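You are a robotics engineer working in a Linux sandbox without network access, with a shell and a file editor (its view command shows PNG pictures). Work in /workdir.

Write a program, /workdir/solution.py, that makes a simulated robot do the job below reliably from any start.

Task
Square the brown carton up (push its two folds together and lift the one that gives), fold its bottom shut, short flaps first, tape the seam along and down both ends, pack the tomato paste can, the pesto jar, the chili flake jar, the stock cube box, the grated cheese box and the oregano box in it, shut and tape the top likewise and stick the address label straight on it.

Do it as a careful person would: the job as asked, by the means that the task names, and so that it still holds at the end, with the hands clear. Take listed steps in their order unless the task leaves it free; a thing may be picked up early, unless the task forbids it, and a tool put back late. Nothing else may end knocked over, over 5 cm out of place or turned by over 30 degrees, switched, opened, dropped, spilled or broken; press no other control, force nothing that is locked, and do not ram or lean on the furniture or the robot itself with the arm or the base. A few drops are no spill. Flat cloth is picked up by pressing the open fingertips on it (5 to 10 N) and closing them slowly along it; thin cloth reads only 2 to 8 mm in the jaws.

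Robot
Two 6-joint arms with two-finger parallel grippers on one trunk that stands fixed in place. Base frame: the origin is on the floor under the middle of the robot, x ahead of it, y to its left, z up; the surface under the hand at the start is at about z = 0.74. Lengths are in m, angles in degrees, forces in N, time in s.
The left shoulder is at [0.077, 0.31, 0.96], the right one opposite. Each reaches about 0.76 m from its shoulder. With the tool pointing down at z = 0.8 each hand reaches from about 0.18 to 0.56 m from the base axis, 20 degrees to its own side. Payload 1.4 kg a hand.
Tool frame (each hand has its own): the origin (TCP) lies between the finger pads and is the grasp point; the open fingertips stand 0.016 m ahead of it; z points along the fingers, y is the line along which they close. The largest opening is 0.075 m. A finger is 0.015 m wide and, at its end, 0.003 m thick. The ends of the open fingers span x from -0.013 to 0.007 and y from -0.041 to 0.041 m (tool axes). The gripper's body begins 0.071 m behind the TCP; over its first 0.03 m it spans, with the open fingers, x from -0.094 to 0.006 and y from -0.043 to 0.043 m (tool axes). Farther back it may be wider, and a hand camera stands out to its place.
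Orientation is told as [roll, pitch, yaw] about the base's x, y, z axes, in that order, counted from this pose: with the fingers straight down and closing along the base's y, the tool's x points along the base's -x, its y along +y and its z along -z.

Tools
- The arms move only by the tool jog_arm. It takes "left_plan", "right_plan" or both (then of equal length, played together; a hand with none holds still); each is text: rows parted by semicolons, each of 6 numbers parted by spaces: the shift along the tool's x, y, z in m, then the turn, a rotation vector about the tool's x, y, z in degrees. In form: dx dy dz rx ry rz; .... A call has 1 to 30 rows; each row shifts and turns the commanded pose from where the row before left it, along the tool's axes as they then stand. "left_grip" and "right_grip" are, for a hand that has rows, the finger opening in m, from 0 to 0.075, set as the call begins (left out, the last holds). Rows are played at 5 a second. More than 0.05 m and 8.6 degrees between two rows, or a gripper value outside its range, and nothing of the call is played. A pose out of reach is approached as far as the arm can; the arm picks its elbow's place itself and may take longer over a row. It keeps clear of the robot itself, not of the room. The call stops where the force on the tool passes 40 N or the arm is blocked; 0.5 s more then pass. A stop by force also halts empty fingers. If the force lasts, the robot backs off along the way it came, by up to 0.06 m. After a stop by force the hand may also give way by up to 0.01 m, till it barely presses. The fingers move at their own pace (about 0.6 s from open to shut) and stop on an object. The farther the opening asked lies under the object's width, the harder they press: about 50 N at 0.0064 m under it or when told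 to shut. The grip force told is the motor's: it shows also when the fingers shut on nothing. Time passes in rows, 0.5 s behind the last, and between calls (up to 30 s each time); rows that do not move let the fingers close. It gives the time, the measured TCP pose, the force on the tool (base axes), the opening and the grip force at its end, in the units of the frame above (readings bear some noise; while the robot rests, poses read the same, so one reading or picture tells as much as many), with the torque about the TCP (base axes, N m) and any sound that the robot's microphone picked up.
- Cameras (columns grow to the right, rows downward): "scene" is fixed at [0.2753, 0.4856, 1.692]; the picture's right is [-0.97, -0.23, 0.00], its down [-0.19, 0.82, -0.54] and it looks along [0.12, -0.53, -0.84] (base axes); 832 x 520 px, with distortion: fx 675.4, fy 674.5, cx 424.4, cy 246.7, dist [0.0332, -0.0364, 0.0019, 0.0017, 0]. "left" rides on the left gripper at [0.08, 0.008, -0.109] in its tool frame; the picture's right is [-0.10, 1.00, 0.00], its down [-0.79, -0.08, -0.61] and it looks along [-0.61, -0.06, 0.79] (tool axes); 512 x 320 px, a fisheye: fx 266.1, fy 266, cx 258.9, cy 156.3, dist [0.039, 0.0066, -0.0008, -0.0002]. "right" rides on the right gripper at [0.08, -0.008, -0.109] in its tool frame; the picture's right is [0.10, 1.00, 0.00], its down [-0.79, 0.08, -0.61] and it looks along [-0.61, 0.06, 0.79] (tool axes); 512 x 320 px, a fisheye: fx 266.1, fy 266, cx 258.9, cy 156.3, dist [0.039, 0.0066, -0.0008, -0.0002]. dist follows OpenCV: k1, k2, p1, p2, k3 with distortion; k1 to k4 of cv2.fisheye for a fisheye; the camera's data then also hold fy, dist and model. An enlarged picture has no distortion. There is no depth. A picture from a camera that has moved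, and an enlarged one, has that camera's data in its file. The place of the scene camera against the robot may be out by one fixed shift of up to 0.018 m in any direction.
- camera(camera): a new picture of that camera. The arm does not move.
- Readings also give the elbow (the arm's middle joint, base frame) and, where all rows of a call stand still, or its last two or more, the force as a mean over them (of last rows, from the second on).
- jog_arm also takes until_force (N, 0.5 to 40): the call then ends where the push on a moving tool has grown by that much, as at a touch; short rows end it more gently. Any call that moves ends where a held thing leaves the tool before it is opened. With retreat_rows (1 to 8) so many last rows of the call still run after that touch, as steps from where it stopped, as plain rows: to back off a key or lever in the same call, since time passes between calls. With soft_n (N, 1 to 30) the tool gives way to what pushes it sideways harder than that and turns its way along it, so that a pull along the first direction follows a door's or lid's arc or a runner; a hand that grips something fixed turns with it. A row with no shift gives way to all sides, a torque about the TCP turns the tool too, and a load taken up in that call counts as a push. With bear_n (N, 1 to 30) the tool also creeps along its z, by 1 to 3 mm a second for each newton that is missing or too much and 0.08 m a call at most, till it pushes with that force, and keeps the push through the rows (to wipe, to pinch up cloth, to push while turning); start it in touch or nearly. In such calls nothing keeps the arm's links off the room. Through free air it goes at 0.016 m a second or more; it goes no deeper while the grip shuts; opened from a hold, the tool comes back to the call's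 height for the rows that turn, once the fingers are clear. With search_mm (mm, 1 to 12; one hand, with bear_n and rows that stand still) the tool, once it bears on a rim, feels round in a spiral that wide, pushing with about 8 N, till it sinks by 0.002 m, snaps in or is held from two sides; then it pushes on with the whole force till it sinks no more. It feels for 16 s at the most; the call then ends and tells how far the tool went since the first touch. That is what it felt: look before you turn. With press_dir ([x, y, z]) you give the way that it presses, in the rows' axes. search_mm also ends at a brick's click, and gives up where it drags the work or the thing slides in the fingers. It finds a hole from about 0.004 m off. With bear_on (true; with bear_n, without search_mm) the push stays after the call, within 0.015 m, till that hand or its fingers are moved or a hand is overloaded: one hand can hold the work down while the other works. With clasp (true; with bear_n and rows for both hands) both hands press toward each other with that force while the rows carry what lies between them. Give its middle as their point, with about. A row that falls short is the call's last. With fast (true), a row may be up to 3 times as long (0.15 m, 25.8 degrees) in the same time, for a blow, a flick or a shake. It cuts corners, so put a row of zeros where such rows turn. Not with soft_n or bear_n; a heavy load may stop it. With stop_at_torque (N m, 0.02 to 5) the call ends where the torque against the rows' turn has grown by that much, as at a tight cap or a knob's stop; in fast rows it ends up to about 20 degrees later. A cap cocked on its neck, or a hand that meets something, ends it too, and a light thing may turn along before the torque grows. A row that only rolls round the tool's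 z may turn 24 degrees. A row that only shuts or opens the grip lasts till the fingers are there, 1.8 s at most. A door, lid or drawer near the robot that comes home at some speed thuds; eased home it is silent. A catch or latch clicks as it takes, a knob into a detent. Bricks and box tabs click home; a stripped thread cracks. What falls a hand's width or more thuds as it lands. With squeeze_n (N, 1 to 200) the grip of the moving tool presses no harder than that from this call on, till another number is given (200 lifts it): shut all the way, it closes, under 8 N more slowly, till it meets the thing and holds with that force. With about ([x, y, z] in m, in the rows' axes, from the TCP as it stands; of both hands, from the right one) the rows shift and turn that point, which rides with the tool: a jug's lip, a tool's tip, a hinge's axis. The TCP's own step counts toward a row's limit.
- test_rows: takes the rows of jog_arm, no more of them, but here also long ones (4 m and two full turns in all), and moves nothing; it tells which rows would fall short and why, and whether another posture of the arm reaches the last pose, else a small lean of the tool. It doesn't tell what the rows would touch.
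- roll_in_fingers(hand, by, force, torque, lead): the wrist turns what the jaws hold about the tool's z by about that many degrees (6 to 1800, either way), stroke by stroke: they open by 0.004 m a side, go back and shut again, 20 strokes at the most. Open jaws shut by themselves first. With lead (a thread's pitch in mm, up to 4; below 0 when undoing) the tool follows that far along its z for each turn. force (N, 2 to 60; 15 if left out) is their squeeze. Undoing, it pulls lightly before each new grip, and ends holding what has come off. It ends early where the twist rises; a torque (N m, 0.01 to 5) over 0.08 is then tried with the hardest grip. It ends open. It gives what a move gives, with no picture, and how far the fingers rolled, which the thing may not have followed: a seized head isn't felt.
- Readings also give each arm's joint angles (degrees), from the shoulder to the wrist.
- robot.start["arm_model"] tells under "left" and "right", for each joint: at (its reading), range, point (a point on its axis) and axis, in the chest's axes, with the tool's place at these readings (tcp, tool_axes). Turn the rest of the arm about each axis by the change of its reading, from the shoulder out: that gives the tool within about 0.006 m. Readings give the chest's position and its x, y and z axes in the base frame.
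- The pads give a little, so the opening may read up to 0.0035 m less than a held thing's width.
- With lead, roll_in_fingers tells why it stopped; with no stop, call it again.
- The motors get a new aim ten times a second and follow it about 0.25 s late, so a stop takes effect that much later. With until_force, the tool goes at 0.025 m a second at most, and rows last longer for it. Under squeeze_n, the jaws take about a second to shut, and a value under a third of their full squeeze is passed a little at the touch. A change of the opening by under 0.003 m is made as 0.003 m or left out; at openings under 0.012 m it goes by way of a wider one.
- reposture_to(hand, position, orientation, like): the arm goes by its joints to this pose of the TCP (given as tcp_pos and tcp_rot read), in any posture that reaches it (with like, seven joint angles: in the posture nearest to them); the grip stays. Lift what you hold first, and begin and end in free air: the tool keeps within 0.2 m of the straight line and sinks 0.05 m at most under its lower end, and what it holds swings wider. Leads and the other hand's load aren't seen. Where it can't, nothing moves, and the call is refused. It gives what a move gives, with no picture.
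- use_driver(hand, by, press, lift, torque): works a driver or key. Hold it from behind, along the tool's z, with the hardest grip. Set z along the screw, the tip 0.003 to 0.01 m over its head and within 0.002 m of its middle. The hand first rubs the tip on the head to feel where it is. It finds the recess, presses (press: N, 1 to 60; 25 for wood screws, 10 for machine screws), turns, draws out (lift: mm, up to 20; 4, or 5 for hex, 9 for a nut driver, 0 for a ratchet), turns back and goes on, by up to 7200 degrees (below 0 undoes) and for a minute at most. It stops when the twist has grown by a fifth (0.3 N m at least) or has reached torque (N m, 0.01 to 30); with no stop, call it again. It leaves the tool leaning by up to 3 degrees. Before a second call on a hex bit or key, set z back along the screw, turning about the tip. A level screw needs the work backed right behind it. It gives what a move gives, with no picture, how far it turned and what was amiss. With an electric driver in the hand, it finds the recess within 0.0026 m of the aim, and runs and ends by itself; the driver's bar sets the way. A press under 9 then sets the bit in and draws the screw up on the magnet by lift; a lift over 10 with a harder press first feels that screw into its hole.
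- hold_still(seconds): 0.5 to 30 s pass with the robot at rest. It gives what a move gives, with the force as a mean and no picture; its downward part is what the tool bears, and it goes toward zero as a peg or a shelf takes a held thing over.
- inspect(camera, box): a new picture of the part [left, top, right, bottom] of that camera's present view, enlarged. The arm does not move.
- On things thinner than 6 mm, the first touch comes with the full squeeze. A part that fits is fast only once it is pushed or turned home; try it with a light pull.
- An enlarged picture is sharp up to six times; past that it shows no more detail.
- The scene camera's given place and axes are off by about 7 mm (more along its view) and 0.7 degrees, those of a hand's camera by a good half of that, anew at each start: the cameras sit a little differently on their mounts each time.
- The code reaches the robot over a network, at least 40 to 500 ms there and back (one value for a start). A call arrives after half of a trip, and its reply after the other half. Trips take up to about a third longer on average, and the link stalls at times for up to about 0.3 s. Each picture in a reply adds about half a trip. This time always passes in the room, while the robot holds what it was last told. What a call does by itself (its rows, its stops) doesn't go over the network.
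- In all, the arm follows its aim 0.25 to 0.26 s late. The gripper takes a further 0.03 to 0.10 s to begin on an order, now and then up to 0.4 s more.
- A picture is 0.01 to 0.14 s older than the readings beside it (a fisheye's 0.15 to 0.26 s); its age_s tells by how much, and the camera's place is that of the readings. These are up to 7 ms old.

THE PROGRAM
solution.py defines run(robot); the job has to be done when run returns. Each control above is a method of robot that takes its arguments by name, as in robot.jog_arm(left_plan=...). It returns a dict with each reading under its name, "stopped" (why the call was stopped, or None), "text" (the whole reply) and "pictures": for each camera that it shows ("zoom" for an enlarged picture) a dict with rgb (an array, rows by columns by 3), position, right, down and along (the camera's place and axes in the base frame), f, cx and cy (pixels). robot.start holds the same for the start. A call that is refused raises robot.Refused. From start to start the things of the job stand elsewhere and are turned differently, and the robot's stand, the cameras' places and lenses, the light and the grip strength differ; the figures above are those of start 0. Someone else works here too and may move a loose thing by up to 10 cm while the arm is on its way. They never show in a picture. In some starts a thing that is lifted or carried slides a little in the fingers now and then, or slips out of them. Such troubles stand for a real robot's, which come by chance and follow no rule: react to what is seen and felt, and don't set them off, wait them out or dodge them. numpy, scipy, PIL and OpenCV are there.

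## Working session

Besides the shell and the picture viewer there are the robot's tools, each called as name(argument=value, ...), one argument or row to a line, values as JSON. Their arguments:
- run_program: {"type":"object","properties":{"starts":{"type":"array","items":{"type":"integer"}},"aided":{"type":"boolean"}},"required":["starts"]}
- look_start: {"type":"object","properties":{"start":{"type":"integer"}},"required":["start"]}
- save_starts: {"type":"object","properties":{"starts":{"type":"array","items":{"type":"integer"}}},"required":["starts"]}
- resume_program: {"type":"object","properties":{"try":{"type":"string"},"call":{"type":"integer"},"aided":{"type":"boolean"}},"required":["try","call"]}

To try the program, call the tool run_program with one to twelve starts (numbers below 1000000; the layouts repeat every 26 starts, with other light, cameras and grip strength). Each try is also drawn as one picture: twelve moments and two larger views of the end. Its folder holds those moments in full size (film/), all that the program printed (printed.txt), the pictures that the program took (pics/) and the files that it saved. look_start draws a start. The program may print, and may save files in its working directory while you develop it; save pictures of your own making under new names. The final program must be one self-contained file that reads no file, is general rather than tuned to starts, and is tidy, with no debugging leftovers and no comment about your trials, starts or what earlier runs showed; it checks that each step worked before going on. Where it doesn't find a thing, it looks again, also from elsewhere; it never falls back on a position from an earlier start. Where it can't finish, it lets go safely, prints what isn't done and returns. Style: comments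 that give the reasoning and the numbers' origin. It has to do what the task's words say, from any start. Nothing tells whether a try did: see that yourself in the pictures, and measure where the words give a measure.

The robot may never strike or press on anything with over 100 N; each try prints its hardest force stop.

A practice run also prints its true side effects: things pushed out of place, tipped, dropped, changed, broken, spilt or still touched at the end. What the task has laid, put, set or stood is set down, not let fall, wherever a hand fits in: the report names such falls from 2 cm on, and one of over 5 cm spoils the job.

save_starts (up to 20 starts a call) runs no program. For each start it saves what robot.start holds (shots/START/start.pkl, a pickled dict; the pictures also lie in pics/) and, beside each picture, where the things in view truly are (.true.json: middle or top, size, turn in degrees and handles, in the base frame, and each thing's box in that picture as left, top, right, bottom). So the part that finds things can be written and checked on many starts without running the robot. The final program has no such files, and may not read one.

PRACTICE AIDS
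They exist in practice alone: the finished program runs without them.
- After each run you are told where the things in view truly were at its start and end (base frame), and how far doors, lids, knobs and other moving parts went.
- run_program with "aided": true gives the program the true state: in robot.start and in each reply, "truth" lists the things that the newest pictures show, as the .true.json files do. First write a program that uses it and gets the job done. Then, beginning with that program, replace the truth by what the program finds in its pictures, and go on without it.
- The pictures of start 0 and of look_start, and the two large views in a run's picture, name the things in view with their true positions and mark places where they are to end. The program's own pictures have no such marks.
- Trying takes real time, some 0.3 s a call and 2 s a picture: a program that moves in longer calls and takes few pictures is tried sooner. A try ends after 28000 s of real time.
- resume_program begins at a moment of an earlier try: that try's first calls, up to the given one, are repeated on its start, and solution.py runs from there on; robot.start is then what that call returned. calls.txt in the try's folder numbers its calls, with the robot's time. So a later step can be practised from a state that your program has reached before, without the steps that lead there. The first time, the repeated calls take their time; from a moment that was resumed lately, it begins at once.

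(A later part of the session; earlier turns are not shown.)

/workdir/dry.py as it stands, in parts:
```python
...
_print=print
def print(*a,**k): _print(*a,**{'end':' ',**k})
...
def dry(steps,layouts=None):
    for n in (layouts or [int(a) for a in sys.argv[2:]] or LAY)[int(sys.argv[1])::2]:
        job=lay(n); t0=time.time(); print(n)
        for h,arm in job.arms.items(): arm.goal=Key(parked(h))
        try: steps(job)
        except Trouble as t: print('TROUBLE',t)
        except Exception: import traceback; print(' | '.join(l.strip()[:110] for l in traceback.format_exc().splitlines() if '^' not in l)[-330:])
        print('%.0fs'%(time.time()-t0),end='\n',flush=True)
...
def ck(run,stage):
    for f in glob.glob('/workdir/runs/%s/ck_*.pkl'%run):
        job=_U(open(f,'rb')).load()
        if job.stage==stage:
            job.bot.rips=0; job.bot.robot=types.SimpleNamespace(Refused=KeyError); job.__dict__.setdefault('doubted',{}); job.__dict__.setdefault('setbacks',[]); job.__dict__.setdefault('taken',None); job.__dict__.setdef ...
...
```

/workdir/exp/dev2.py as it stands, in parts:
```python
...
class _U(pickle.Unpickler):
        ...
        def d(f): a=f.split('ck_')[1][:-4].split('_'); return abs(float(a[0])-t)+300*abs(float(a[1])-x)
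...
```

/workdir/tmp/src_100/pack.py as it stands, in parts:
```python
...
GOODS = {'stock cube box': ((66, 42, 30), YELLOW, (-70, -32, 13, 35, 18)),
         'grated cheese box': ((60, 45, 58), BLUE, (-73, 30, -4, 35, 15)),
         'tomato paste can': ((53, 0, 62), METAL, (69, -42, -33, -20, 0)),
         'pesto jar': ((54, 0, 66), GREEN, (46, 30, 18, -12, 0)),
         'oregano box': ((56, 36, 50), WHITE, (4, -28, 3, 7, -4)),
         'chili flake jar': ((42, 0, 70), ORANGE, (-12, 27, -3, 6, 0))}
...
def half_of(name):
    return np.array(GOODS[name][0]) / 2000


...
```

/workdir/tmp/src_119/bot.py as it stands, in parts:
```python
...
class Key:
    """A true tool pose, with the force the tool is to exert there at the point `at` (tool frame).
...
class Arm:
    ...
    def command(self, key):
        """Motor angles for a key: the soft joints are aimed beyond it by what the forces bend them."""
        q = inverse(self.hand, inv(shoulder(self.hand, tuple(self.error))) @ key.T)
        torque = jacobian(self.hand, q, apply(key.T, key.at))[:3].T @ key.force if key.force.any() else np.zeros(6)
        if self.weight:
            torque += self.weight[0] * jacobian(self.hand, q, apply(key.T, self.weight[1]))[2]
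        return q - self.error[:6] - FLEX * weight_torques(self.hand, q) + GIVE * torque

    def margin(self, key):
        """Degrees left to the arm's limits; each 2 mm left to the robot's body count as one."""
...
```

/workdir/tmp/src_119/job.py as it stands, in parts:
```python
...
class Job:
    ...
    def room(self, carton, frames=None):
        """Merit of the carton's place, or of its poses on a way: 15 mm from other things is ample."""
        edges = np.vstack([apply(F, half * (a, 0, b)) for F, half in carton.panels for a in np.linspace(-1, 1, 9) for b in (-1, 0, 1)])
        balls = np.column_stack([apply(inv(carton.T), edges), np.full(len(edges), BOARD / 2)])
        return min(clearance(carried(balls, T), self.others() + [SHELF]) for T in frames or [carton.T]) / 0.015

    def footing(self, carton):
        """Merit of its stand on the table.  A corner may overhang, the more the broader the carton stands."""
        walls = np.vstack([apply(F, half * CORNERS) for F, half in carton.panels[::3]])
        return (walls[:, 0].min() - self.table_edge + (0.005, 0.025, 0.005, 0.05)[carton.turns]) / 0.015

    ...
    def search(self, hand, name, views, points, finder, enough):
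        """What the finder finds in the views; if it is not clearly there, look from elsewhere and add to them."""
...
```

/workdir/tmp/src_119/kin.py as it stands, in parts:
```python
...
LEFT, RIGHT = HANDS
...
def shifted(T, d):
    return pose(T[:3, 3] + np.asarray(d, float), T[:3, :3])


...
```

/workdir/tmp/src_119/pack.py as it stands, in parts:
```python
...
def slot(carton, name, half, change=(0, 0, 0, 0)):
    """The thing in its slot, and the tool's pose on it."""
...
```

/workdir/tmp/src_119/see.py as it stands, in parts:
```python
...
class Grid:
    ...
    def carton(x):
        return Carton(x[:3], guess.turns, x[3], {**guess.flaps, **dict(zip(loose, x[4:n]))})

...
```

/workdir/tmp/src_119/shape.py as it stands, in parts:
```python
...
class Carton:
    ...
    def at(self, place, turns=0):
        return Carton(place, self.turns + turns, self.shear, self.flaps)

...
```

```bash
cd /workdir && cat src/turn.py && grep -n "def margin" -A12 src/body.py src/bot.py | head -40; grep -n "GOODS = " -B8 -A12 src/goods.py
```

```text
# By the way the carton rests: how far above its middle the fingertips take it to slide it, and their squeeze.
# The lower, the less it tends to tip; the higher spots are for when something stands close beside it.
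SLIDES = {1: ((-0.02, 0.0), 8), 2: ((-0.03, -0.01, 0.005), 10), 3: ((0.0,), 14)}


def clasp(job, carton, frames, spot, squeeze):
    """Take the end walls between the fingertips, at `spot` from the middle, and lead the carton through the poses."""
    bot, keys = job.bot, {}
    yield job.room(carton, frames[1:]) + 0.5
    held = spot @ carton.T[:3, :3]
    boxes = [carton_panels(T, carton.shear, carton.flaps) for T in frames]
    for hand in (RIGHT, LEFT):
        touches = [Touch(apply(T, held + SIDE[hand] * HALF[0] * X), -SIDE[hand] * T[:3, 0], -SIDE[hand] * squeeze * T[:3, 0],
                         panels, T[:3, :3] @ frames[0][:3, :3].T) for T, panels in zip(frames, boxes)]
        # Fingers that point straight at a wall skid off it; slanted by 42 degrees or more they hold.
        keys[hand], merit = fingertip_keys(job.arms[hand], touches, job.around(), (0.0, 0.3, 0.6), slant=(42, 90))
        yield merit
    yield
    out = {h: SIDE[h] * carton.along for h in HANDS}
    job.travel({h: eased(keys[h][0], 0.016 * out[h]).T for h in HANDS}, {h: 0.0 for h in HANDS})
    # The walls lean by some millimetres, so close in till the two tips together lag behind their aims.
    for depth in np.arange(0.0, 0.025, 0.005):
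        bot.move({h: [eased(keys[h][0], -depth * out[h])] for h in HANDS}, step=0.005)
        felt = {h: job.arms[h].miss(keys[h][0]) @ out[h] for h in HANDS}
        if sum(felt.values()) + 2 * depth > 0.007:
            break
    else:
        raise Trouble('the fingertips met no carton')
    trace('note', job, 'felt', felt)  #D
    keys = {h: [Key(shifted(k.T, felt[h] * SIDE[h] * T[:3, 0]), k.force, k.at) for k, T in zip(keys[h], frames)] for h in HANDS}
    bot.move({h: keys[h][:1] for h in HANDS})
    for i in range(1, len(frames), 4):
        bot.move({h: keys[h][i:i + 4] for h in HANDS}, step=0.012, turn=4)
        trace('spy', job)  #D
        tips = [apply(job.arms[h].tool(), keys[h][0].at) for h in HANDS]
        if np.linalg.norm(tips[0] - tips[1]) < LENGTH - 0.03:
            raise Trouble('the carton has slipped from the fingertips')
    bot.move({h: [eased(keys[h][-1]), eased(keys[h][-1], 0.016 * SIDE[h] * frames[-1][:3, 0])] for h in HANDS}, step=0.008)


def flap_grip(panels, hand, end, slant, aside):
    """A key that pinches a short flap `aside` from the middle of its edge, the fingers slanted within its plane."""
    F = panels[3 * WALLS.index(hand) + (3 + end) // 2][0]
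    normal = -SIDE[hand] * end * F[:3, 1]
    return key_at(apply(F, (SIDE[hand] * aside, 0, FLAP / 2 - 0.019)), rot(normal, -slant) @ axes(-F[:3, 2], y=normal), TIP)


def drawn_back(key):
    return eased(key, -0.036 * key.T[:3, 2])


def pinch_keys(job, hand, end, moments):
    """The best pinch to keep while the panels go through these moments: its merit and its keys."""
    arm, best = job.arms[hand], (-9.0, None)
    grips = list(itertools.product(range(-30, 49, 6), (-0.045, -0.02, 0.02, 0.045)))
    for grip in sorted(grips, key=lambda grip: -arm.margin(flap_grip(moments[2], hand, end, *grip))):
        keys = [flap_grip(panels, hand, end, *grip) for panels in moments]
        probes = list(zip([drawn_back(keys[0]), drawn_back(keys[-1])] + keys[::2], [moments[0], moments[-1]] + moments[::2]))
        merit = 1.0
        for key, panels in probes:
            merit = min(merit, arm.margin(key) / 13)
            if merit > best[0]:
                merit = min(merit, clearance(arm.balls(key.T, 0.03), panels + job.around()) / 0.008)
            if merit <= best[0]:
                break
        best = max(best, (merit, keys), key=first)
        if merit == 1:
            break
    return best


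def by_flaps(job, carton, goal):
    """Carry the empty carton by its open short flaps, tipping it if the goal says so, and twist it square.

    Squeezed from outside, a carton with its bottom open would fold up.  The wrists cannot follow a quarter
    turn, so it goes in three stages, between which it rests on an edge and the hands take a new hold in turn.
    One hand is enough for a stage that the other cannot reach.
    """
    bot, tilt = job.bot, 90 * (goal.turns - carton.turns)
    end, stages = BOTTOM if carton.turns < 2 else TOP, []

    def state(share, lift):
        there = carton.at(carton.place + share * (goal.place - carton.place))
        T = turned(there.T, there.along, share * tilt, there.middle)
        # Twisted to 93 degrees, the walls spring back to square.
        shear = carton.shear + share * (93 - carton.shear) * carton.limp
        lowest = min(apply(F, half * CORNERS)[:, 2].min() for F, half in carton_panels(T, shear, carton.flaps))
        T = shifted(T, (TABLE + lift - lowest) * Z)
        return T, carton_panels(T, shear, carton.flaps)

    for low, high in ((0, 1 / 3), (1 / 3, 2 / 3), (2 / 3, 1)) if tilt else ((0, 1),):
        frames, moments = map(list, zip(*(state(low + (high - low) * share, lift) for share, lift
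                                          in ((0, 0), (0.1, 0.014), (0.5, 0.014), (0.97, 0.014), (1, 0)))))
        yield job.room(carton, frames[1:]) + 0.5
        pinches = {hand: pinch_keys(job, hand, end, moments) for hand in HANDS}
        merits = sorted(merit for merit, _ in pinches.values())
        yield merits[0] if high == 1 else merits[1]
        enough = merits[0] if high == 1 else min(merits[1], 0.8)
        stages.append(({hand: keys for hand, (merit, keys) in pinches.items() if merit >= enough}, moments[0]))
    yield

    def let_go(hands):
        bot.move({h: [job.arms[h].goal] for h in hands}, {h: 0.03 for h in hands}, rest=3)
        bot.move({h: [drawn_back(job.arms[h].goal)] for h in hands}, step=0.012)

    holding = []
    for keys, panels in stages:
        for hand in sorted(HANDS, key=lambda h: (h not in keys, h in holding)):
            if hand in holding:
                let_go([hand])
            if hand not in keys:
                bot.travel({hand: parked(hand)}, job.around() + panels)
                continue
            bot.travel({hand: drawn_back(keys[hand][0]).T}, job.around() + panels, {hand: 0.03})
            bot.move({hand: keys[hand][:1]}, step=0.01)
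            bot.move({hand: keys[hand][:1]}, {hand: 0.0}, rest=4)
            trace('note', job, 'pinch', hand, 1000 * job.arms[hand].gap, 1000 * job.arms[hand].miss())  #D
            # The card reads 2.3 to 2.8 mm in the jaws.
            if job.arms[hand].gap < 0.0012:
                raise Trouble('the fingers have missed the flap')
        holding = list(keys)
        bot.move({h: keys[h][1:] for h in holding}, step=0.012, turn=4)
        trace('spy', job)  #D
    let_go(holding)


def first_hold(job, carton):
    """Merit of beginning to tip a lying carton by its flaps."""
    return rate(itertools.islice(by_flaps(job, carton, carton.at(carton.place, 1)), 2))


def slide(job, carton, goal):
    if carton.shear < 45:
        yield from drag(job, carton, goal)
    elif carton.limp:
        yield from by_flaps(job, carton, goal)
    else:
        (heights, squeeze), frames = SLIDES[carton.turns], [blend(carton.T, goal.T, s) for s in np.linspace(0, 1, 6)]
        merit, _, step = best_of((height, clasp(job, carton, frames, height * Z, squeeze)) for height in heights)
        yield merit
        yield
        perform(step)


def tumble(job, carton, goal):
    """Tip the carton a quarter turn away from the robot.

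    The tips take it behind its middle.  As they rise, its weight turns it between them with its far lower
    edge trailing on the table; that edge swings through under the tips, and as they sink again it takes
    the carton the rest of the way.
    """
    T, u, ahead = carton.T, carton.along, carton.across
    edge = vec(*carton.place[:2], TABLE) + ahead * ((carton.corners - carton.middle) @ ahead).max()
    spot = 0.005 * Z - 0.052 * ahead
    held, lever = spot @ T[:3, :3], edge - carton.middle - spot
    over = math.degrees(math.atan2(lever @ ahead, -lever[2]))

    def tipped(tilt, share=1.0):
        return turned(turned(T, u, tilt, edge), Z, share * (goal.place[2] - carton.place[2]), edge)

    def landing(tilt):
        return shifted(tipped(tilt), (goal.middle - tipped(90)[:3, 3]) * (1, 1, 0))

    yield (apply(landing(90) @ inv(T), [edge + s * u for s in (-HALF[0], HALF[0])])[:, 0].min() - job.table_edge) / 0.01
    swung = min(90.0, over + 27)
    way = (apply(landing(swung), held) - carton.middle - spot) * (1, 1, 0)
    frames = []
    for tilt in np.linspace(0, over, 9):
        share = np.clip((tilt - 5) / (over - 5), 0, 1)
        F = tipped(tilt, share)
        frames.append(shifted(F, (carton.middle + spot - apply(F, held)) * (1, 1, 0) + share * (way + 0.007 * Z)))
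    frames.append(shifted(landing(swung), apply(frames[-1], held) - apply(landing(swung), held)))
    frames += [landing(tilt) for tilt in np.linspace(swung, 90, 1 + int((95 - swung) / 6))]
    yield from clasp(job, carton, frames + [shifted(frames[-1], -0.002 * Z)], spot, 14)


def tip_over(job, carton, liked):
    """Turn the carton a quarter turn away from the robot and set it down near one of the liked places."""
    if carton.turns == 1:
        # Its trailing edge lets a tumbling carton be steered only so far.
        liked = [np.r_[place[0], carton.place[1:] + np.clip(place[1:] - carton.place[1:], (-0.05, -12), (0.05, 12))] for place in liked]
    way = tumble if carton.turns == 1 else by_flaps
    if way is by_flaps:
        yield first_hold(job, carton)
    merit, goal, step = best_of(((goal, way(job, carton, goal)) for goal in job.places(liked, 1)), 6)
    yield merit
    yield
    trace('note', job, 'tumble', carton.place, goal.place, merit)  #D
    job.expect(step, goal, carton.at((carton.place + goal.place) / 2), carton)


def turn_on(job, liked):
    starts = [(0.44, -0.08, 0)] if job.carton.turns == 1 else [(0.51, job.carton.place[1], 0)]
    job.do(tip_over, starts, np.array(liked, float))


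def twist_square(job, carton):
    step = by_flaps(job, carton, carton)
    yield rate(step)
    yield
    job.expect(step, carton.sheared(90.0), carton)
src/bot.py:82:    def margin(self, key):
src/bot.py-83-        """Degrees left to the arm's limits; each 2 mm left to the robot's body count as one."""
src/bot.py-84-        q = self.command(key if isinstance(key, Key) else Key(key))
src/bot.py-85-        margin = joint_margin(q)
src/bot.py-86-        if margin < 0:
src/bot.py-87-            return margin
src/bot.py-88-        frames, T = link_frames(self.hand, q)
src/bot.py-89-        return min(margin, 500 * body_room(np.vstack([link_balls(self.hand, frames), carried(hand_balls(0.04), T)])) + 1)
src/bot.py-90-
src/bot.py-91-    def trimmed(self, key, trim):
src/bot.py-92-        """The key shifted by as much of the trim as the arm has room for."""
src/bot.py-93-        options = [Key(shifted(key.T, share * trim), key.force, key.at) for share in (1, 0.75, 0.5, 0.25, 0)]
src/bot.py-94-        return next((option for option in options if self.margin(option) > 0.8), options[-1])
1-
2-
3-# Size (mm; no width: round), the colour of the top, and the slot in the carton: mm along and across from
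4-# its middle, turn of the thing and lean of the hand (degrees), and the grip's shift along the thing (mm).
5-# Between the upright flaps the hand has only 10 mm to spare; this order and these slots are what leaves
6-# it most room, by a search over the models of hand, carton and goods.
7:GOODS = {'stock cube box': ((66, 42, 30), YELLOW, (-70, -32, 13, 35, 18)),
8-         'grated cheese box': ((60, 45, 58), BLUE, (-73, 30, -4, 35, 15)),
9-         'tomato paste can': ((53, 0, 62), METAL, (69, -42, -33, -20, 4)),
10-         'pesto jar': ((54, 0, 66), GREEN, (46, 30, 18, -12, 4)),
11-         'oregano box': ((56, 36, 50), WHITE, (4, -28, 3, 7, -4)),
12-         'chili flake jar': ((42, 0, 70), ORANGE, (-12, 27, -3, 6, 4))}
13-# The colours of the round ones in five bands from foot to lid.
14-BANDS = {'tomato paste can': (RED,) * 5, 'pesto jar': (OLIVE, WHITE, WHITE, OLIVE, GREEN), 'chili flake jar': (AMBER, AMBER, AMBER, RUST, AMBER)}
15-FLOOR = TABLE + 2 * BOARD           # inside the carton
16-
17-
18-def half_of(name):
19-    return np.array(GOODS[name][0]) / 2000
```

```bash
cd /workdir && ls runs/119_start138 runs/119_start138/film | head -40; grep -n "== 7" -A14 runs/119_start138/out.txt | cut -c1-200
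```

```text
runs/119_start138:
calls.txt
ck_140.70_0.3966.pkl
ck_210.20_0.3757.pkl
ck_257.40_0.3435.pkl
ck_317.40_0.4072.pkl
ck_490.90_0.2992.pkl
ck_514.40_0.4527.pkl
ck_607.00_0.3654.pkl
ck_86.50_0.2991.pkl
film
film.png
out.txt
pics
printed.txt
solution.py
views_0071_carton.pkl
views_0105_carton.pkl
views_0126_carton.pkl
views_0138_carton.pkl
views_0159_carton.pkl
views_0263_carton.pkl
views_0282_carton.pkl
views_0294_carton.pkl
views_0327_carton.pkl
views_0346_carton.pkl
views_0358_carton.pkl
views_0369_carton.pkl
views_0381_carton.pkl
views_0392_carton.pkl
views_0410_carton.pkl
views_0428_carton.pkl
views_0447_carton.pkl
views_0463_carton.pkl
views_0482_carton.pkl

runs/119_start138/film:
00_0s.png
01_39s.png
02_73s.png
37:== 7 lay it on its back: call 282 t 514 cpu 46
38-282 tip_over (0.515,-0.149,14) 0.467
39-282 slide (0.51,-0.15,0) 0.981
40-287 felt {-0.00218 -0.00342}
41-294 LOOK87 115,120 k2 506,-148,0 sh88 90,90,90,90/4,0,-3,1 
42-294 tip_over (0.507,-0.149,0.133) 0.858
43-294 tumble (0.507,-0.149,0.133) (0.37,-0.072,0) 0.858
44-299 pinch left 2.6 (0.308,0.999,-0.693)
45-305 pinch right 2.4 (-3.63,-1.27,-1.75)
46-310 pinch left 2.6 (-1.14,1.46,1.2)
47-316 pinch left 2.4 (-0.784,3.81,1.11)
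48-321 pinch right 2.6 (-6.4,0.118,-2.21)
49-327 LOOK85 86,36,-30 k3 375,-70,2 sh90 90,90,90,90/0,0,1,0 
50-== 8 stand it on its bottom: call 327 t 607 cpu 57
51-[chili 49][grated 58][pesto 67][stock 51][tomato 36][oregano 74]334 pack_next (0.375,-0.07,1.54) 0.435
```

```bash
cd /workdir && cat dry.py | head -70; sed -n 1,81p src/bot.py
```

```text
# dry run header: the real steps, routes and reach checks, with no robot and all sensing taken as fine
import re
_src=open('/workdir/off.py').read()
SENSED=['the fingertips met no carton','a fingertip has missed its fold','neither fold gives','the carton has slipped','the fingers have missed']
def _open(f):
    s=open(f).read()
    for m in SENSED: s=re.sub(r"raise Trouble\('%s.*"%m,'pass',s)
    return s
exec(_src.replace("compile(open(f'/workdir/src/{_f}.py').read()","compile(_open(f'/workdir/src/{_f}.py')"))
def _follow(self,aims,grips=None,*a,**k):
    for h,g in (grips or {}).items(): self.arms[h].grip=self.arms[h].gap=g
    for h,q in aims.items(): self.arms[h].aim=q[-1]
    self.n=getattr(self,'n',0)+1
Bot.play=lambda s,a,g=None,**k:_follow(s,a,g); Bot.follow=_follow; Bot.wait=lambda s,t:None; Bot.picture=lambda s,*a:type("V",(),{})()
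_tool=Arm.tool
Arm.tool=lambda self,q=None,error=None: self.goal.T if q is None and hasattr(self,'goal') else _tool(self,q,error)
Arm.holds=lambda s,w:True
def fit_carton(views,guess,*a): return 99,0.9,guess
find_gun=find_label=find_goods=lambda *a:None
def glance(views,name,solid,reach): return solid[0]
def label_near(views,edge,*a): return 1,edge
def roll_height(job): job.bot.rips+=1; return 0
def find(*a): return 1,None
def confirm(v,p,T,*a): return T
_look=Job.look
is_sealed=lambda job,end:min(job.carton.angle(w,end) for w in LONG)>80
Job.look=lambda s,h,p,count=1,*a,**k:_look(s,h,p,1,*a,**k)
_play=Bot.follow
def _f2(self,aims,grips=None,*a,**k):
    _play(self,aims,grips)
    for h,g in (grips or {}).items():
        if g==0 and k.get('squeeze_n'): self.arms[h].gap=0.022 if h==RIGHT else 0.045
Bot.follow=_f2
NOTE={'slide','tumble'}
def trace(what,job,*a):
    if what=='note' and a[0]=='restage': print('RS',a[1][:4],'%.1f %.1f;'%a[2:]); return
    if what=='note' and a[0] in('slot','other slot'): print('%.1f'%a[1]); return
    if what=='note' and a[0] in('over','label seen'): return
    if what=='note' and (a[0] in NOTE or len(a)==3 and isinstance(a[2],float) and np.shape(a[1])==(3,)):
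        print(*['(%d,%d,%d)'%tuple(np.rint(x*[100,100,1])) if isinstance(x,np.ndarray) else '%.2f'%x if isinstance(x,float) else x[:6] for x in (a[0],a[-2],a[-1])],end='; ')
_print=print
def print(*a,**k): _print(*a,**{'end':' ',**k})
def through(job,a=1,b=99):
    job.bot.robot.Refused=KeyError; del_=job.things.pop('clutter',None)
    for i,(name,done,attempt) in list(enumerate(stages(job)))[a:b+1]:
        if not accomplish(job,done,attempt): print('GAVE UP',name); return
def dry(steps,layouts=None):
    for n in (layouts or [int(a) for a in sys.argv[2:]] or LAY)[int(sys.argv[1])::2]:
        job=lay(n); t0=time.time(); print(n)
        for h,arm in job.arms.items(): arm.goal=Key(parked(h))
        try: steps(job)
        except Trouble as t: print('TROUBLE',t)
        except Exception: import traceback; print(' | '.join(l.strip()[:110] for l in traceback.format_exc().splitlines() if '^' not in l)[-330:])
        print('%.0fs'%(time.time()-t0),end='\n',flush=True)
import pickle,glob,types
class _U(pickle.Unpickler):
    def persistent_load(self,p): return globals()[p[2:]]
def ck(run,stage):
    for f in glob.glob('/workdir/runs/%s/ck_*.pkl'%run):
        job=_U(open(f,'rb')).load()
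        if job.stage==stage:
            job.bot.rips=0; job.bot.robot=types.SimpleNamespace(Refused=KeyError); job.__dict__.setdefault('doubted',{}); job.__dict__.setdefault('setbacks',[]); job.__dict__.setdefault('taken',None); job.__dict__.setdefault('fall',None); job.packed={n:(F if isinstance(F,tuple) else (F,half_of(n))) for n,F in job.packed.items()}; return job
from PIL import Image
def pics(run):
    d=glob.glob('/workdir/runs/%s*'%run)[0]; fs=[f for f in sorted(glob.glob(d+'/pics/*.png'),key=lambda f:int(os.path.basename(f).split('_')[0])) if not os.path.basename(f).startswith('000')]
    calls=[int(l.split()[0]) for l in open(d+'/calls.txt') if l.split()[-1] in ('camera','inspect')]
    return dict(zip(calls[-len(fs):],fs))
def view_at(job,run,call):
    f=pics(run)[call]; d=json.load(open(f[:-4]+'.json')); d['rgb']=np.array(Image.open(f).convert('RGB')); V=View(d)
    V.hand=LEFT if 'left' in os.path.basename(f) else RIGHT; arm=job.arms[V.hand]; q=inverse(V.hand,V.T@inv(arm.mount))


class Trouble(Exception):
    """A step did not work out; the message says what was seen or felt."""


STIFFNESS = vec(400, 400, 400, 12, 12, 12)      # N m per rad, command against reading
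FLEX = vec(0, 0.05, 0.03, 0.5, 0.5, 0.3)        # degrees per N m, reading against the true joint
GIVE = np.degrees(1 / STIFFNESS) + FLEX
# What calibration may find: six joint offsets (degrees); shift (m) and turn (degrees) of the whole arm,
# counted at the fingertips in a middle posture, where the readings are best; the same of the camera
# on the hand.  Means and spreads come from pictures of things whose places were known.
ERROR_MEAN = vec(0, 0.15, -0.2, 0.5, 0, 0, 0.002, 0.0014, 0.0044, 0, -0.4, 0, 0.0005, -0.002, 0.0015, -0.3, 0, 0)
ERROR_SPREAD = vec(0.5, 0.6, 0.6, 2.7, 1.5, 2.2, 0.002, 0.002, 0.0012, 0.3, 0.4, 0.1, 0.003, 0.003, 0.004, 0.35, 0.25, 0.25)
JOINT_STEP = vec(2.5, 2.5, 2.5, 4, 4, 8)        # degrees that move the hand by about 15 mm
NO_FORCE = NO_SHIFT = np.zeros(3)


def small_pose(x):
    return pose(x[:3], from_rotvec(x[3:6]))


def read_pose(reply, hand):
    return pose(reply[hand + '_tcp_pos'], rpy_to_axes(reply[hand + '_tcp_rot']))


@functools.lru_cache(16)
def shoulder(hand, error):
    middle = pose((0.42, 0.28 * SIDE[hand], 0.88), DOWN)
    return pose(middle[:3, 3]) @ small_pose(error[6:12]) @ pose(-forward(hand, inverse(hand, middle) + error[:6])[:3, 3])


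class Key:
    """A true tool pose, with the force the tool is to exert there at the point `at` (tool frame).

    Along `firm`, the normal of a surface that does not yield, that surface sets the place.
    """

    def __init__(self, T, force=NO_FORCE, at=TIP, firm=NO_FORCE):
        self.T, self.force, self.at, self.firm = T, np.asarray(force, float), np.asarray(at, float), firm

    def towards(self, other, s):
        """The way to another key, on which the point `at` goes straight."""
        R = blend(self.T, other.T, s)[:3, :3]
        point = (1 - s) * apply(self.T, other.at) + s * apply(other.T, other.at)
        return Key(pose(point - R @ other.at, R), self.force + s * (other.force - self.force), other.at)


class Arm:
    """Turns motor readings into true poses and wished poses into motor commands."""

    def __init__(self, hand, start):
        self.hand, self.error = hand, ERROR_MEAN.copy()
        self.lens = View(start['pictures'][hand])
        self.lens.hide(carried(hand_balls(OPEN), read_pose(start, hand)))
        self.mount = inv(read_pose(start, hand)) @ self.lens.T
        self.q = self.aim = inverse(hand, read_pose(start, hand))
        self.gap = self.grip = OPEN
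        self.load, self.weight = None, None     # what it holds: balls, and (newtons, place), tool frame
        self.goal = Key(self.tool())

    def bent(self):
        """The readings plus what the links yield to their weight and to the load the motors hold."""
        return self.q + FLEX * (weight_torques(self.hand, self.q) + STIFFNESS * np.radians(self.q - self.aim))

    def tool(self, q=None, error=None):
        error = self.error if error is None else error
        return shoulder(self.hand, tuple(error)) @ forward(self.hand, (self.bent() if q is None else q) + error[:6])

    def camera(self, q=None, error=None):
        error = self.error if error is None else error
        return self.tool(q, error) @ self.mount @ small_pose(error[12:])

    def command(self, key):
        """Motor angles for a key: the soft joints are aimed beyond it by what the forces bend them."""
        q = inverse(self.hand, inv(shoulder(self.hand, tuple(self.error))) @ key.T)
        torque = jacobian(self.hand, q, apply(key.T, key.at))[:3].T @ key.force if key.force.any() else np.zeros(6)
        if self.weight:
            torque += self.weight[0] * jacobian(self.hand, q, apply(key.T, self.weight[1]))[2]
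        return q - self.error[:6] - FLEX * weight_torques(self.hand, q) + GIVE * torque
```

```bash
cd /workdir && cat > tmp/r1.py <<'E'
exec(open('/workdir/dry.py').read())
job=ck('119_start138',9); A=job.arms[LEFT]
_print('edge',job.table_edge, 'board',job.things['goods board'][0][:2,3],job.things['goods board'][1])
for place in [(0.373,-0.076,0),(0.373,-0.076,6),(0.373,-0.076,13),(0.373,-0.076,-6),(0.393,-0.093,-5),(0.393,-0.093,6),(0.41,-0.08,0)]:
    c=job.carton.at(np.array(place))
    _print(place,' '.join('%s %.0f/%.0f'%(n[:3],*[A.margin(shifted(slot(c,n,half_of(n))[1],h*Z)) for h in (0,0.045)]) for n in GOODS),'room %.1f foot %.1f'%(job.room(c),job.footing(c)))
c=job.carton.at(np.array((0.373,-0.076,6)))
for n in GOODS: _print(n,np.round(A.command(Key(shifted(slot(c,n,half_of(n))[1],0.045*Z)))))
E
python3 tmp/r1.py; grep -n "LIMIT\|RANGE" src/kin.py | head; grep -n "def joint_margin" -A8 src/kin.py; for r in 127 132 124; do grep -n "pack_next\|slide" runs/119_start$r/out.txt | cut -c1-120| head -14; done
```

```text
edge 0.3000000000000005 board [0.521 0.184] [0.145 0.1   0.005]
(0.373, -0.076, 0) sto 42/39 gra 48/43 tom 18/14 pes 8/1 ore 8/3 chi 18/12 room 1.8 foot 2.3
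(0.373, -0.076, 6) sto 43/40 gra 48/43 tom 16/12 pes 7/-1 ore 9/4 chi 16/10 room 1.5 foot 1.5
(0.373, -0.076, 13) sto 45/41 gra 48/43 tom 14/9 pes 6/-3 ore 10/5 chi 14/8 room 0.9 foot 0.7
(0.373, -0.076, -6) sto 40/37 gra 48/43 tom 20/16 pes 9/3 ore 7/3 chi 20/14 room 1.8 foot 1.5
(0.393, -0.093, -5) sto 27/24 gra 35/30 tom 7/3 pes -13/-23 ore -10/-18 chi 7/2 room 2.8 foot 3.0
(0.393, -0.093, 6) sto 30/27 gra 35/31 tom 3/-1 pes -17/-26 ore -6/-16 chi 4/-2 room 2.7 foot 2.8
(0.41, -0.08, 0) sto 28/25 gra 35/30 tom 6/2 pes -14/-24 ore -10/-19 chi 6/1 room 2.1 foot 4.8
stock cube box [ 50.  47.  79.  17.  78. -19.]
grated cheese box [ 54.  41.  82.  22.  71. -30.]
tomato paste can [ 53.  59.  50.  76. 108. -64.]
pesto jar [ 54.  67.  32.  89.  92. -14.]
oregano box [ 50.  64.  37.  69.  86. -32.]
chili flake jar [ 57.  56.  48.  67.  87. -32.]
164:def joint_margin(q):
165-    """Degrees left to the nearest joint limit; each 2 mm that the arm can still stretch count as one."""
166-    bend = np.radians(q[..., 2]) - FOREARM_BEND
167-    stretch = np.sign(bend) * (UPPER_ARM + FOREARM) * (1 - np.cos(bend / 2))
168-    return np.minimum(np.minimum(q - Q_LOW, Q_HIGH - q).min(-1), 500 * stretch - 1)
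169-
170-
171-def each_moved(frames, points):
172-    return np.einsum('nij,nj->ni', frames[:, :3, :3], points) + frames[:, :3, 3]
3:52 slide (0.471,-0.03,-6) 0.702
25:139 slide (0.451,-0.12,36) 0.79
42:277 slide (0.511,-0.108,0) 0.764
54:[chili 53][grated 61][pesto 58][stock 57][tomato 32][oregano 60]327 pack_next (0.273,0.0626,-0.181) 2
59:349 pack_next (0.273,0.0626,-0.181) 2
64:373 pack_next (0.273,0.0626,-0.181) 2
69:397 pack_next (0.273,0.0626,-0.181) 2
74:421 pack_next (0.273,0.0626,-0.181) 2
79:444 pack_next (0.273,0.0626,-0.181) 2
88:487 slide (0.431,-0.06,24) 0.846
37:171 slide (0.45,-0.12,36) 0.787
54:327 slide (0.51,-0.12,0) 0.712
66:[chili 58][grated 67][pesto 65][stock 55][tomato 46][oregano 73]379 pack_next (0.352,-0.0427,0.109) 2
73:[oregano 27]408 pack_next (0.354,-0.0412,0.192) 2
82:[stock 29][tomato 41][oregano 72]447 pack_next (0.354,-0.0426,0.366) 0.1
83:447 slide (0.37,-0.042,-6) 1.16
86:460 pack_next (0.372,-0.0399,-8.72) 2
91:[chili 56][grated 71][pesto 58][stock 40][tomato 49][oregano 66]479 pack_next (0.372,-0.0411,-7.99) 2
98:[stock 30][tomato 38][oregano 42]500 pack_next (0.372,-0.0415,-8.03) 0.1
99:500 slide (0.39,-0.042,-18) 1.06
102:512 pack_next (0.386,-0.0406,-17.5) 2
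107:[chili 53][grated 71][pesto 57][stock 61][tomato 37][oregano 70]534 pack_next (0.388,-0.0407,-18.5) 2
112:[chili 52][grated 71][pesto 58][stock 67][tomato 38][oregano 72]555 pack_next (0.387,-0.0421,-17.8) 0.1
113:555 slide (0.41,-0.042,-6) 1.07
4:51 slide (0.522,-0.18,-6) 0.803
39:169 slide (0.442,-0.12,36) 0.739
64:[chili 57][grated 58][pesto 57][stock 52][tomato 47][oregano 62]347 pack_next (0.327,-0.0703,0.755) 0.351
65:347 slide (0.302,-0.072,0) 1.09
68:359 pack_next (0.318,-0.0657,-2.53) 1.02
73:381 pack_next (0.318,-0.0657,-2.53) 1.02
78:403 pack_next (0.318,-0.0657,-2.53) 1.02
83:427 pack_next (0.318,-0.0657,-2.53) 1.02
88:449 pack_next (0.318,-0.0657,-2.53) 2
96:489 pack_next (0.318,-0.0657,-2.53) 2
105:534 slide (0.442,-0.09,24) 0.827
121:621 slide (0.502,-0.15,6) 0.9
137:774 slide (0.502,-0.12,6) 0.95
142:788 slide (0.502,-0.12,6) 0.95
```

```bash
cd /workdir && cat > tmp/r2.py <<'E'
import glob,re
import numpy as np
rows=[]
for f in sorted(glob.glob('/workdir/runs/1[01]*/out.txt')):
    L=open(f).read().splitlines(); last=None; tgt=None
    for l in L:
        m=re.search(r' slide \(([-\d.e]+),([-\d.e]+),([-\d.e]+)\) ([\d.]+)',l)
        if m: tgt=[float(x) for x in m.groups()]; frm=last
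        m=re.search(r'LOOK\d+ \S+ k(\d) (-?\d+),(-?\d+),(-?\d+) sh(\d+)',l)
        if m:
            last=[int(x) for x in m.groups()]
            if tgt and frm: rows.append((last[0],last[4]>45,f.split('/')[3],frm[1:4],tgt,last[1:4]))
            tgt=None
for k,sq in ((0,False),(1,True),(2,True),(3,True)):
    R=[r for r in rows if r[0]==k and r[1]==sq]
    E=np.array([np.array(r[5])-np.array(r[4][:3])*[1000,1000,1] for r in R]); print(k,len(R),E.mean(0).round(1),E.std(0).round(1),np.abs(E).max(0))
    if k==3:
        for r,e in zip(R,E):
            if abs(e[2])>4 or np.abs(e[:2]).max()>15: print('  ',r[2],r[3],r[4],e.round())
E
python3 tmp/r2.py
```

```text
0 19 [-1.5  1.8  0.4] [6.1 2.6 3.6] [23.  5. 12.]
1 54 [ 2.  -6.8 -2.8] [4.4 4.9 2.3] [13. 19.  6.]
2 10 [-1.8  0.4 -1.8] [7.3 7.8 5.1] [21. 20. 15.]
3 116 [-5.7  4.1 -4.2] [13.1 13.9  5.2] [106.  89.  22.]
   100_start61 [344, 29, 1] [0.439, -0.06, 24.0, 0.791] [-7. 10. -5.]
   100_start62 [338, 61, 0] [0.442, -0.06, 24.0, 0.749] [-12.  20.  -6.]
   100_start63 [368, -42, 1] [0.43, -0.06, 24.0, 0.846] [-4. -8. -6.]
   100_start65 [331, -73, 0] [0.442, -0.102, 24.0, 0.795] [-6. -3. -5.]
   100_start66 [274, -14, 0] [0.431, -0.06, 24.0, 0.846] [-12.  -2.  -8.]
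   100_start66 [419, -62, 16] [0.531, -0.09, 18.0, 0.973] [-18.  -3.  -6.]
   100_start68 [375, -2, 0] [0.43, -0.06, 24.0, 0.846] [-10.   1.  -5.]
   102_start70 [328, 59, -1] [0.442, -0.06, 24.0, 0.762] [-11.  14.  -7.]
   102_start71 [424, 62, 0] [0.441, -0.06, 24.0, 0.78] [-17.   3.  -8.]
   102_start71 [423, -57, 16] [0.501, -0.108, 12.0, 0.645] [-7. 19.  0.]
   102_start72 [324, -72, 0] [0.442, -0.102, 24.0, 0.793] [-11.  -3.  -9.]
   102_start72 [428, -104, 15] [0.442, -0.102, 24.0, 0.793] [-13.  10.  -9.]
   102_start73 [327, 30, 1] [0.442, -0.06, 24.0, 0.8] [-14.  12. -10.]
   102_start74 [418, 57, 0] [0.441, -0.06, 24.0, 0.78] [ 11.   2. -11.]
   102_start74 [474, -66, 0] [0.501, -0.12, 6.0, 1.0] [-24.  58.  -7.]
   102_start74 [477, -62, -1] [0.501, -0.12, 6.0, 1.0] [  8.  16. -11.]
   102_start74 [509, -104, -5] [0.501, -0.12, 6.0, 1.0] [ 27. -12. -14.]
   102_start74 [529, -133, -8] [0.501, -0.12, 6.0, 0.941] [ 20.   6. -14.]
   102_start74 [521, -114, -8] [0.501, -0.12, 6.0, 1.0] [ 12.  11. -11.]
   102_start74 [513, -109, -5] [0.501, -0.12, 6.0, 1.0] [ 3. 11. -9.]
   102_start93 [425, -47, 23] [0.53, -0.09, 18.0, 0.678] [-6. 23.  2.]
   107_start78 [327, -74, -1] [0.439, -0.102, 24.0, 0.701] [-7.  0. -7.]
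   107_start78 [433, -103, 17] [0.499, -0.12, 6.0, 1.0] [-15.   3.  -5.]
   107_start79 [348, -42, 1] [0.43, -0.06, 24.0, 0.846] [-12.  -2.  -9.]
   107_start80 [373, -43, -6] [0.43, -0.072, 18.0, 0.586] [-15.  -5. -10.]
   107_start80 [415, -77, 8] [0.43, -0.072, 18.0, 0.69] [-14.  -2.  -8.]
   107_start80 [416, -75, 10] [0.53, -0.09, 18.0, 0.904] [-16.  -6.  -7.]
   107_start81 [374, 58, 0] [0.43, -0.048, 24.0, 0.889] [-11.  14.  -9.]
   107_start82 [381, 49, 1] [0.353, 0.048, 0.0, 0.566] [-8.  1.  8.]
   107_start82 [346, 49, 8] [0.433, -0.06, 24.0, 0.889] [-17.  27.  -7.]
   107_start83 [323, -91, -1] [0.439, -0.09, 24.0, 0.749] [-17.  -3.  -9.]
   107_start84 [331, 57, 0] [0.442, -0.06, 24.0, 0.796] [-18.  27. -10.]
   107_start85 [307, -42, 1] [0.442, -0.072, 24.0, 0.782] [-11. -10. -12.]
   107_start85 [429, -83, 13] [0.502, -0.12, 6.0, 1.0] [-15.   6.  -6.]
   107_start86 [379, -63, 0] [0.43, -0.072, 24.0, 0.827] [-10.  -8.  -6.]
   107_start87 [326, 31, 0] [0.442, -0.06, 24.0, 0.78] [-6. 13. -6.]
   108_start81 [374, 60, 0] [0.43, -0.048, 24.0, 0.887] [-3. 10. -5.]
   108_start81 [428, -39, 19] [0.55, -0.03, 30.0, 0.572] [-25.   2. -15.]
   109_start100 [422, 58, 0] [0.441, -0.06, 24.0, 0.785] [ 0. 16. -3.]
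   109_start101 [285, 59, -1] [0.431, -0.06, 24.0, 0.846] [-19.  25. -10.]
   109_start88 [330, 60, 0] [0.442, -0.06, 24.0, 0.683] [-13.  25.  -6.]
   109_start89 [373, -42, 0] [0.43, -0.06, 24.0, 0.846] [-5. -6. -7.]
   109_start90 [331, 59, 1] [0.442, -0.06, 24.0, 0.777] [-15.  42. -10.]
   109_start91 [323, -75, 0] [0.442, -0.102, 24.0, 0.701] [-12.   0. -10.]
   109_start92 [284, -13, 1] [0.431, -0.06, 24.0, 0.788] [-9. -2. -6.]
   109_start95 [419, 16, 0] [0.441, -0.06, 24.0, 0.78] [-11.  -3.  -7.]
   119_start110 [328, 60, 1] [0.442, -0.06, 24.0, 0.78] [-14.  23.  -6.]
   119_start111 [333, -40, 1] [0.442, -0.072, 24.0, 0.704] [-10.  -4.  -8.]
   119_start113 [323, 28, 1] [0.442, -0.06, 24.0, 0.745] [-4. 15. -5.]
   119_start113 [438, -47, 19] [0.502, -0.12, 6.0, 0.596] [-3.  3. -5.]
   119_start120 [377, -1, 0] [0.43, -0.06, 24.0, 0.875] [-13.  -5.  -9.]
   119_start124 [327, -70, 1] [0.302, -0.072, 0.0, 1.09] [17.  4. -3.]
   119_start124 [320, -65, -4] [0.442, -0.09, 24.0, 0.827] [-10.   0.  -9.]
   119_start124 [358, -159, 9] [0.502, -0.15, 6.0, 0.9] [-11.   7.  -8.]
   119_start124 [495, -119, 2] [0.542, -0.09, 18.0, 0.903] [-11.  -2.  -5.]
   119_start124 [516, -87, 15] [0.542, -0.09, 18.0, 0.903] [-13.  -1.  -5.]
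   119_start124 [512, -88, 14] [0.542, -0.09, 18.0, 0.903] [-10.   2.  -7.]
   119_start124 [534, -88, 11] [0.542, -0.09, 18.0, 0.903] [-9.  0. -7.]
   119_start124 [466, -181, -7] [0.462, -0.18, -6.0, 0.673] [  4. -29.  -9.]
   119_start124 [467, -210, -15] [0.462, -0.12, 0.0, 1.0] [ 17. -89. -19.]
   119_start124 [479, -209, -19] [0.582, -0.072, 24.0, 0.9] [-33.  -7. -11.]
   119_start127 [273, 61, 0] [0.431, -0.06, 24.0, 0.846] [-106.   15.   22.]
   119_start132 [387, -42, -18] [0.41, -0.042, -6.0, 1.07] [-2.  2.  5.]
   119_start134 [387, 50, 1] [0.43, -0.06, 24.0, 0.787] [-7. 11. -6.]
   119_start138 [375, -70, 2] [0.37, -0.072, 0.0, 0.638] [ 2. -2.  6.]
   119_start138 [372, -74, 6] [0.37, -0.072, 0.0, 0.638] [ 3. -6.  6.]
   119_start138 [373, -78, 6] [0.37, -0.072, -12.0, 0.57] [ 23. -21.   7.]
```

```bash
cd /workdir && sed -n 66,82p runs/119_start132/out.txt | cut -c1-200; sed -n 86,100p runs/119_start127/out.txt | cut -c1-200; cat src/goods.py | sed -n 18,200p
```

```text
[chili 58][grated 67][pesto 65][stock 55][tomato 46][oregano 73]379 pack_next (0.352,-0.0427,0.109) 2
380 slot 0.747
380 restage stock cube box 1.33 0.515
[glance 60 60 d-4,-2]388 grip -66 (1.11,1.52,19.7)
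Backing off: the fingers did not close on the stock cube box
402 LOOK92 110 k3 354,-41,0 sh90 90,90,90,90/0,1,2,0 
[chili 46][grated 70][pesto 68][stock 54][tomato 44]408 locate orega 0.277 (0.229,0.272,0.217,0.242)
[oregano 27]408 pack_next (0.354,-0.0412,0.192) 2
409 slot 0.765
409 restage tomato paste can 0.219 0.254
[glance 40 40 d-3,-1]417 grip -0.5 (-0.18,-0.147,1.31)
425 put -0.5 (0.12,0.612,-1.24)
427 restage stock cube box 3.31 0.515
Backing off: the hand finds no room to take the stock cube box
439 LOOK85 110 k3 354,-43,0 sh90 90,90,90,90/-0,2,2,0 
[chili 54][grated 71][pesto 58]447 locate stock 0.294 (0.264,0.295,0.195,0.217)
[stock 29][tomato 41][oregano 72]447 pack_next (0.354,-0.0426,0.366) 0.1
== 15 fold the short top flaps: call 487 t 1027 cpu 76
487 close_top (0.273,0.0609,-0.124) -2.4
487 slide (0.431,-0.06,24) 0.846
491 felt {-0.00167 7.17e-05}
<496 thud>498 LOOK19 -70,-93 k3 325,-45,46 sh93 90,90,90,90/0,71,-1,66 
501 LOOK19 -172,-194 k3 313,-57,38 sh86 90,90,90,90/-4,65,-2,63 
504 LOOK15 -293,-244 k3 336,-132,-3 sh89 90,90,90,90/-5,70,-4,66 
Backing off: the carton does not stand in any way that was foreseen
514 LOOK13 -93 k3 382,-102,17 sh90 90,90,90,90/3,65,3,68 
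517 LOOK15 -182 k3 314,-26,30 sh90 90,90,90,90/-5,66,1,69 
520 LOOK31 -140 k3 332,-23,46 sh91 90,90,90,90/3,64,6,57 
Backing off: the carton does not stand in any way that was foreseen
530 LOOK14 -92 k3 398,-121,19 sh88 90,90,90,90/-1,69,-0,66 
533 LOOK28 -122 k3 337,-33,45 sh91 90,90,90,90/1,67,1,65 
537 LOOK14 -300 k3 375,-114,18 sh94 90,90,90,90/-3,65,1,65 
def half_of(name):
    return np.array(GOODS[name][0]) / 2000


def toppled(name):
    """Its half sizes in each way that it can topple.  A can or jar then counts as a box, with x towards its lid."""
    a, b, c = half_of(name)
    return [vec(a, c, b), vec(max(b, c), min(b, c), a)] if b else [vec(c, a, a)]


def rolls(name, half):
    return half_of(name)[1] == 0 and half[1] > 0


def looks(name, half, foot):
    """The top to look for.  The can's lid only mirrors the room, so it is also known by its red side."""
    (length, width, height), top = 2 * half, GOODS[name][1]
    return [part(0, 0, foot + height, length, width, top)] + [part(0, 0, foot + 0.01, length, 0, RED)] * (top == METAL)


def banded(views, name, middles, lids):
    """For a can or jar with these middles and its lid in these directions: how well the views show its colours on it, and not beside it."""
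    radius, _, half = half_of(name)
    one = unit(np.cross(lids, (0.1, 0.2, 1)))
    normals = np.stack([math.cos(a) * one + math.sin(a) * np.cross(lids, one) for a in np.radians(range(0, 360, 20))], 1)
    on, beside = np.zeros((2, 2, len(middles)))

    def add(total, view, along, out, colour, weight):
        pixels = view.project((middles + along * lids)[:, None] + out * normals)
        weight = weight * view.visible(pixels)
        total += (weight * likeness(view.sample(pixels, view.smooth), colour)).sum(1), weight.sum(1)

    for view in views:
        sight = unit(view.T[:3, 3] - middles)
        facing, end_on = (normals * sight[:, None]).sum(2), (lids * sight).sum(1)[:, None]
        if GOODS[name][1] == METAL:
            add(beside, view, half * np.sign(end_on), 0.7 * radius, RED, 0.7 * np.abs(end_on))
        else:
            add(on, view, half, 0.7 * radius, GOODS[name][1], np.maximum(end_on, 0))
        for along, colour in zip(np.linspace(-0.85, 0.85, 5) * half, BANDS[name]):
            add(on, view, along, radius, colour, np.maximum(facing, 0))
            add(beside, view, along, radius + 0.005, colour, (np.abs(facing) < 0.2) * (colour != WHITE))
        for end, colour in ((-1, BANDS[name][0]), (1, BANDS[name][-1])):
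            add(beside, view, end * (half + 0.005), radius + 0.002, colour, 0.5 * (end * end_on * facing < 0))
    return on[0] / (on[1] + 10) - beside[0] / (beside[1] + 10)


def fit_bands(views, name, solid):
    """Score and solid of the can or jar that fits best near this one, upright or lying as it is."""
    T, half = solid

    def scores(places):
        turns = np.radians(places[:, 2])
        lids = np.column_stack([np.cos(turns), np.sin(turns), 0 * turns]) if half[1] else np.tile(Z, (len(places), 1))
        return banded(views, name, np.column_stack([places[:, :2], np.full(len(places), T[2, 3])]), lids)

    score, (x, y, turn) = fittest(scores, (*T[:2, 3], 0), (0.012, 0.012, 20), 600, (1, 1, 8))
    return score, (pose((x, y, T[2, 3]), rot(Z, turn)), half)


def inside_of(solid, points):
    """How far inside a solid's outline on the table the points lie; negative outside."""
    points = np.atleast_2d(points)[:, :3]
    return -distances(np.column_stack([points, np.zeros(len(points))]), [(solid[0], solid[1] + Z)])


def in_carton(job, T):
    return job.carton.turns == 3 and inside_of(box(job.carton.middle, (WIDTH, LENGTH, 0), job.carton.place[2]), T[:3, 3]) > 0


def contents(job):
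    return [(job.carton.T @ F, half) for F, half in job.packed.values()]


def resting(job, T, half):
    """A solid at the place of T: on the board, on the table, or on the carton's floor."""
    beside = 'goods board' in job.things and inside_of(job.things['goods board'], T[:3, 3]) < 0
    foot = FLOOR if in_carton(job, T) else TABLE if beside else BOARD_TOP
    return shifted(T, (foot + half[2] - T[2, 3]) * Z), half


def locate(job, name, views, low, high, taken):
    """Score and solid of the likeliest way in which the thing rests there.  Unless something fell, that is upright."""
    def fit(half, foot, low, high, taken=()):
        parts = looks(name, half, foot)
        score, T = find(views, parts, low, high, range(0, 180 if half[1] else 1, 10), taken)
        T, half = resting(job, refine(views, parts[:1], T)[0], half)
        return score, (shifted(T, (foot - FLOOR) * Z * (foot > BOARD_TOP)), half)

    best, ways = fit(half_of(name), BOARD_TOP, low, high, taken), (half_of(name), *toppled(name))
    if best[0] < 0.45 and 'goods board' in job.things:
        best = max(best, fit(half_of(name), TABLE, low, high, taken), key=first)
    if job.fall is not None or best[0] < (0.2 if name in BANDS else 0.35) or name in job.things and np.any(job.things[name][1] != half_of(name)):
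        # In the carton it may lie on one of the goods that are packed.
        tops = [(T, FLOOR + 2 * below[2]) for T, below in contents(job) if job.taken and job.taken[0] == name]
        if name in BANDS:
            grid = Grid(low, high, 0.004)
            colour = cv2.GaussianBlur(evidence(views, grid, BOARD_TOP + 0.03, BANDS[name][-1])[2], (0, 0), 3)
            peaks = (colour == cv2.dilate(colour, np.ones((15, 15)))) & grid.clear_of(taken)
            guesses = [resting(job, pose((*spot, 0)), half) for spot in grid.xy[peaks][np.argsort(-colour[peaks])[:3]] for half in ways]
            guesses += [(pose((*T[:2, 3], foot + half[2])), half) for T, foot in tops for half in ways]
            fits = [fit_bands(views, name, guess) for guess in guesses]
            trace('note', job, 'bands', name[:5], [float(f[0]) for f in fits])  #D
            score, (T, half) = best = max(fits, key=first)
            if not rolls(name, half):
                best = score, fit(half, T[2, 3] - half[2], T[:2, 3] - 0.012, T[:2, 3] + 0.012)[1]
        else:
            others = [fit(half, foot, low, high, taken) for half in ways[1:] for foot in (BOARD_TOP, TABLE)]
            others += [fit(half, foot, T[:2, 3] - 0.03, T[:2, 3] + 0.03) for T, foot in tops for half in ways]
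            trace('note', job, 'locate', name[:5], float(best[0]), [float(o[0]) for o in others])  #D
            best = max(best, *((0.85 * score, solid) for score, solid in others), key=first)
    trace('found', job, name, best[0], best[1][0])  #D
    return best


def find_goods(job, views, low, high):
    """The goods that are not yet packed; the pale ones last, when the others' places are ruled out."""
    taken = contents(job)
    for name in sorted(set(GOODS) - set(job.packed), key=lambda n: (GOODS[n][1] == WHITE, GOODS[n][1] == METAL, n)):
        job.things[name] = job.search(LEFT, name, views, area(low, high, TABLE + 0.05), lambda: locate(job, name, views, low, high, taken), 0.25)
        taken.append(job.things[name])
    # A heap of blue cloth lies somewhere behind the board.  It is about 0.22 wide and 0.08 high.
    grid = Grid((0.25, 0.2), (0.9, 0.8), 0.01)
    blue = cv2.erode(evidence(views, grid, TABLE + 0.03, CLOTH)[2], None) > 0.4
    if blue.sum() > 15:
        job.things['cloth'] = pose((*grid.xy[blue].mean(0), TABLE + 0.04)), vec(0.11, 0, 0.04)


def look_at_goods(job):
    """Find them anew, up to 0.12 m from where they were or 0.2 m from where one fell."""
    places = np.array([job.things[name][0][:2, 3] for name in GOODS if name not in job.packed])
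    low, high = places.min(0) - 0.12, places.max(0) + 0.12
    views = job.look(LEFT, area(low, high, TABLE + 0.05), 3, (0, -0.2, -1))
    if job.fall is not None:
        middle = job.carton.middle[:2]
        views += job.look(LEFT, area(middle - (0.07, 0.1), middle + (0.07, 0.1), FLOOR + 0.04), 2, distance=0.33)
        views += job.look(LEFT, area(job.fall - 0.15, job.fall + 0.15, TABLE + 0.03), 2, earlier=views)
        low, high = np.min([low, job.fall - 0.2, middle - 0.13], 0), np.max([high, job.fall + 0.2, middle + 0.13], 0)
    trace('goods', job, views, low, high)  #D
    find_goods(job, views, np.maximum(low, (job.table_edge, -1)), high)


def glance(views, name, solid, reach):
    T, half = solid
    if rolls(name, half):
        score, (found, _) = fit_bands(views, name, solid)
        trace('glance', None, 'roll', score, found[:3, 3] - T[:3, 3])  #D
        return found if score > 0.25 and np.linalg.norm(found[:3, 3] - T[:3, 3]) < 1.5 * reach else None
    return confirm(views, looks(name, half, T[2, 3] - half[2]), T, reach, range(-10, 11, 5) if half[1] else (0,))
```

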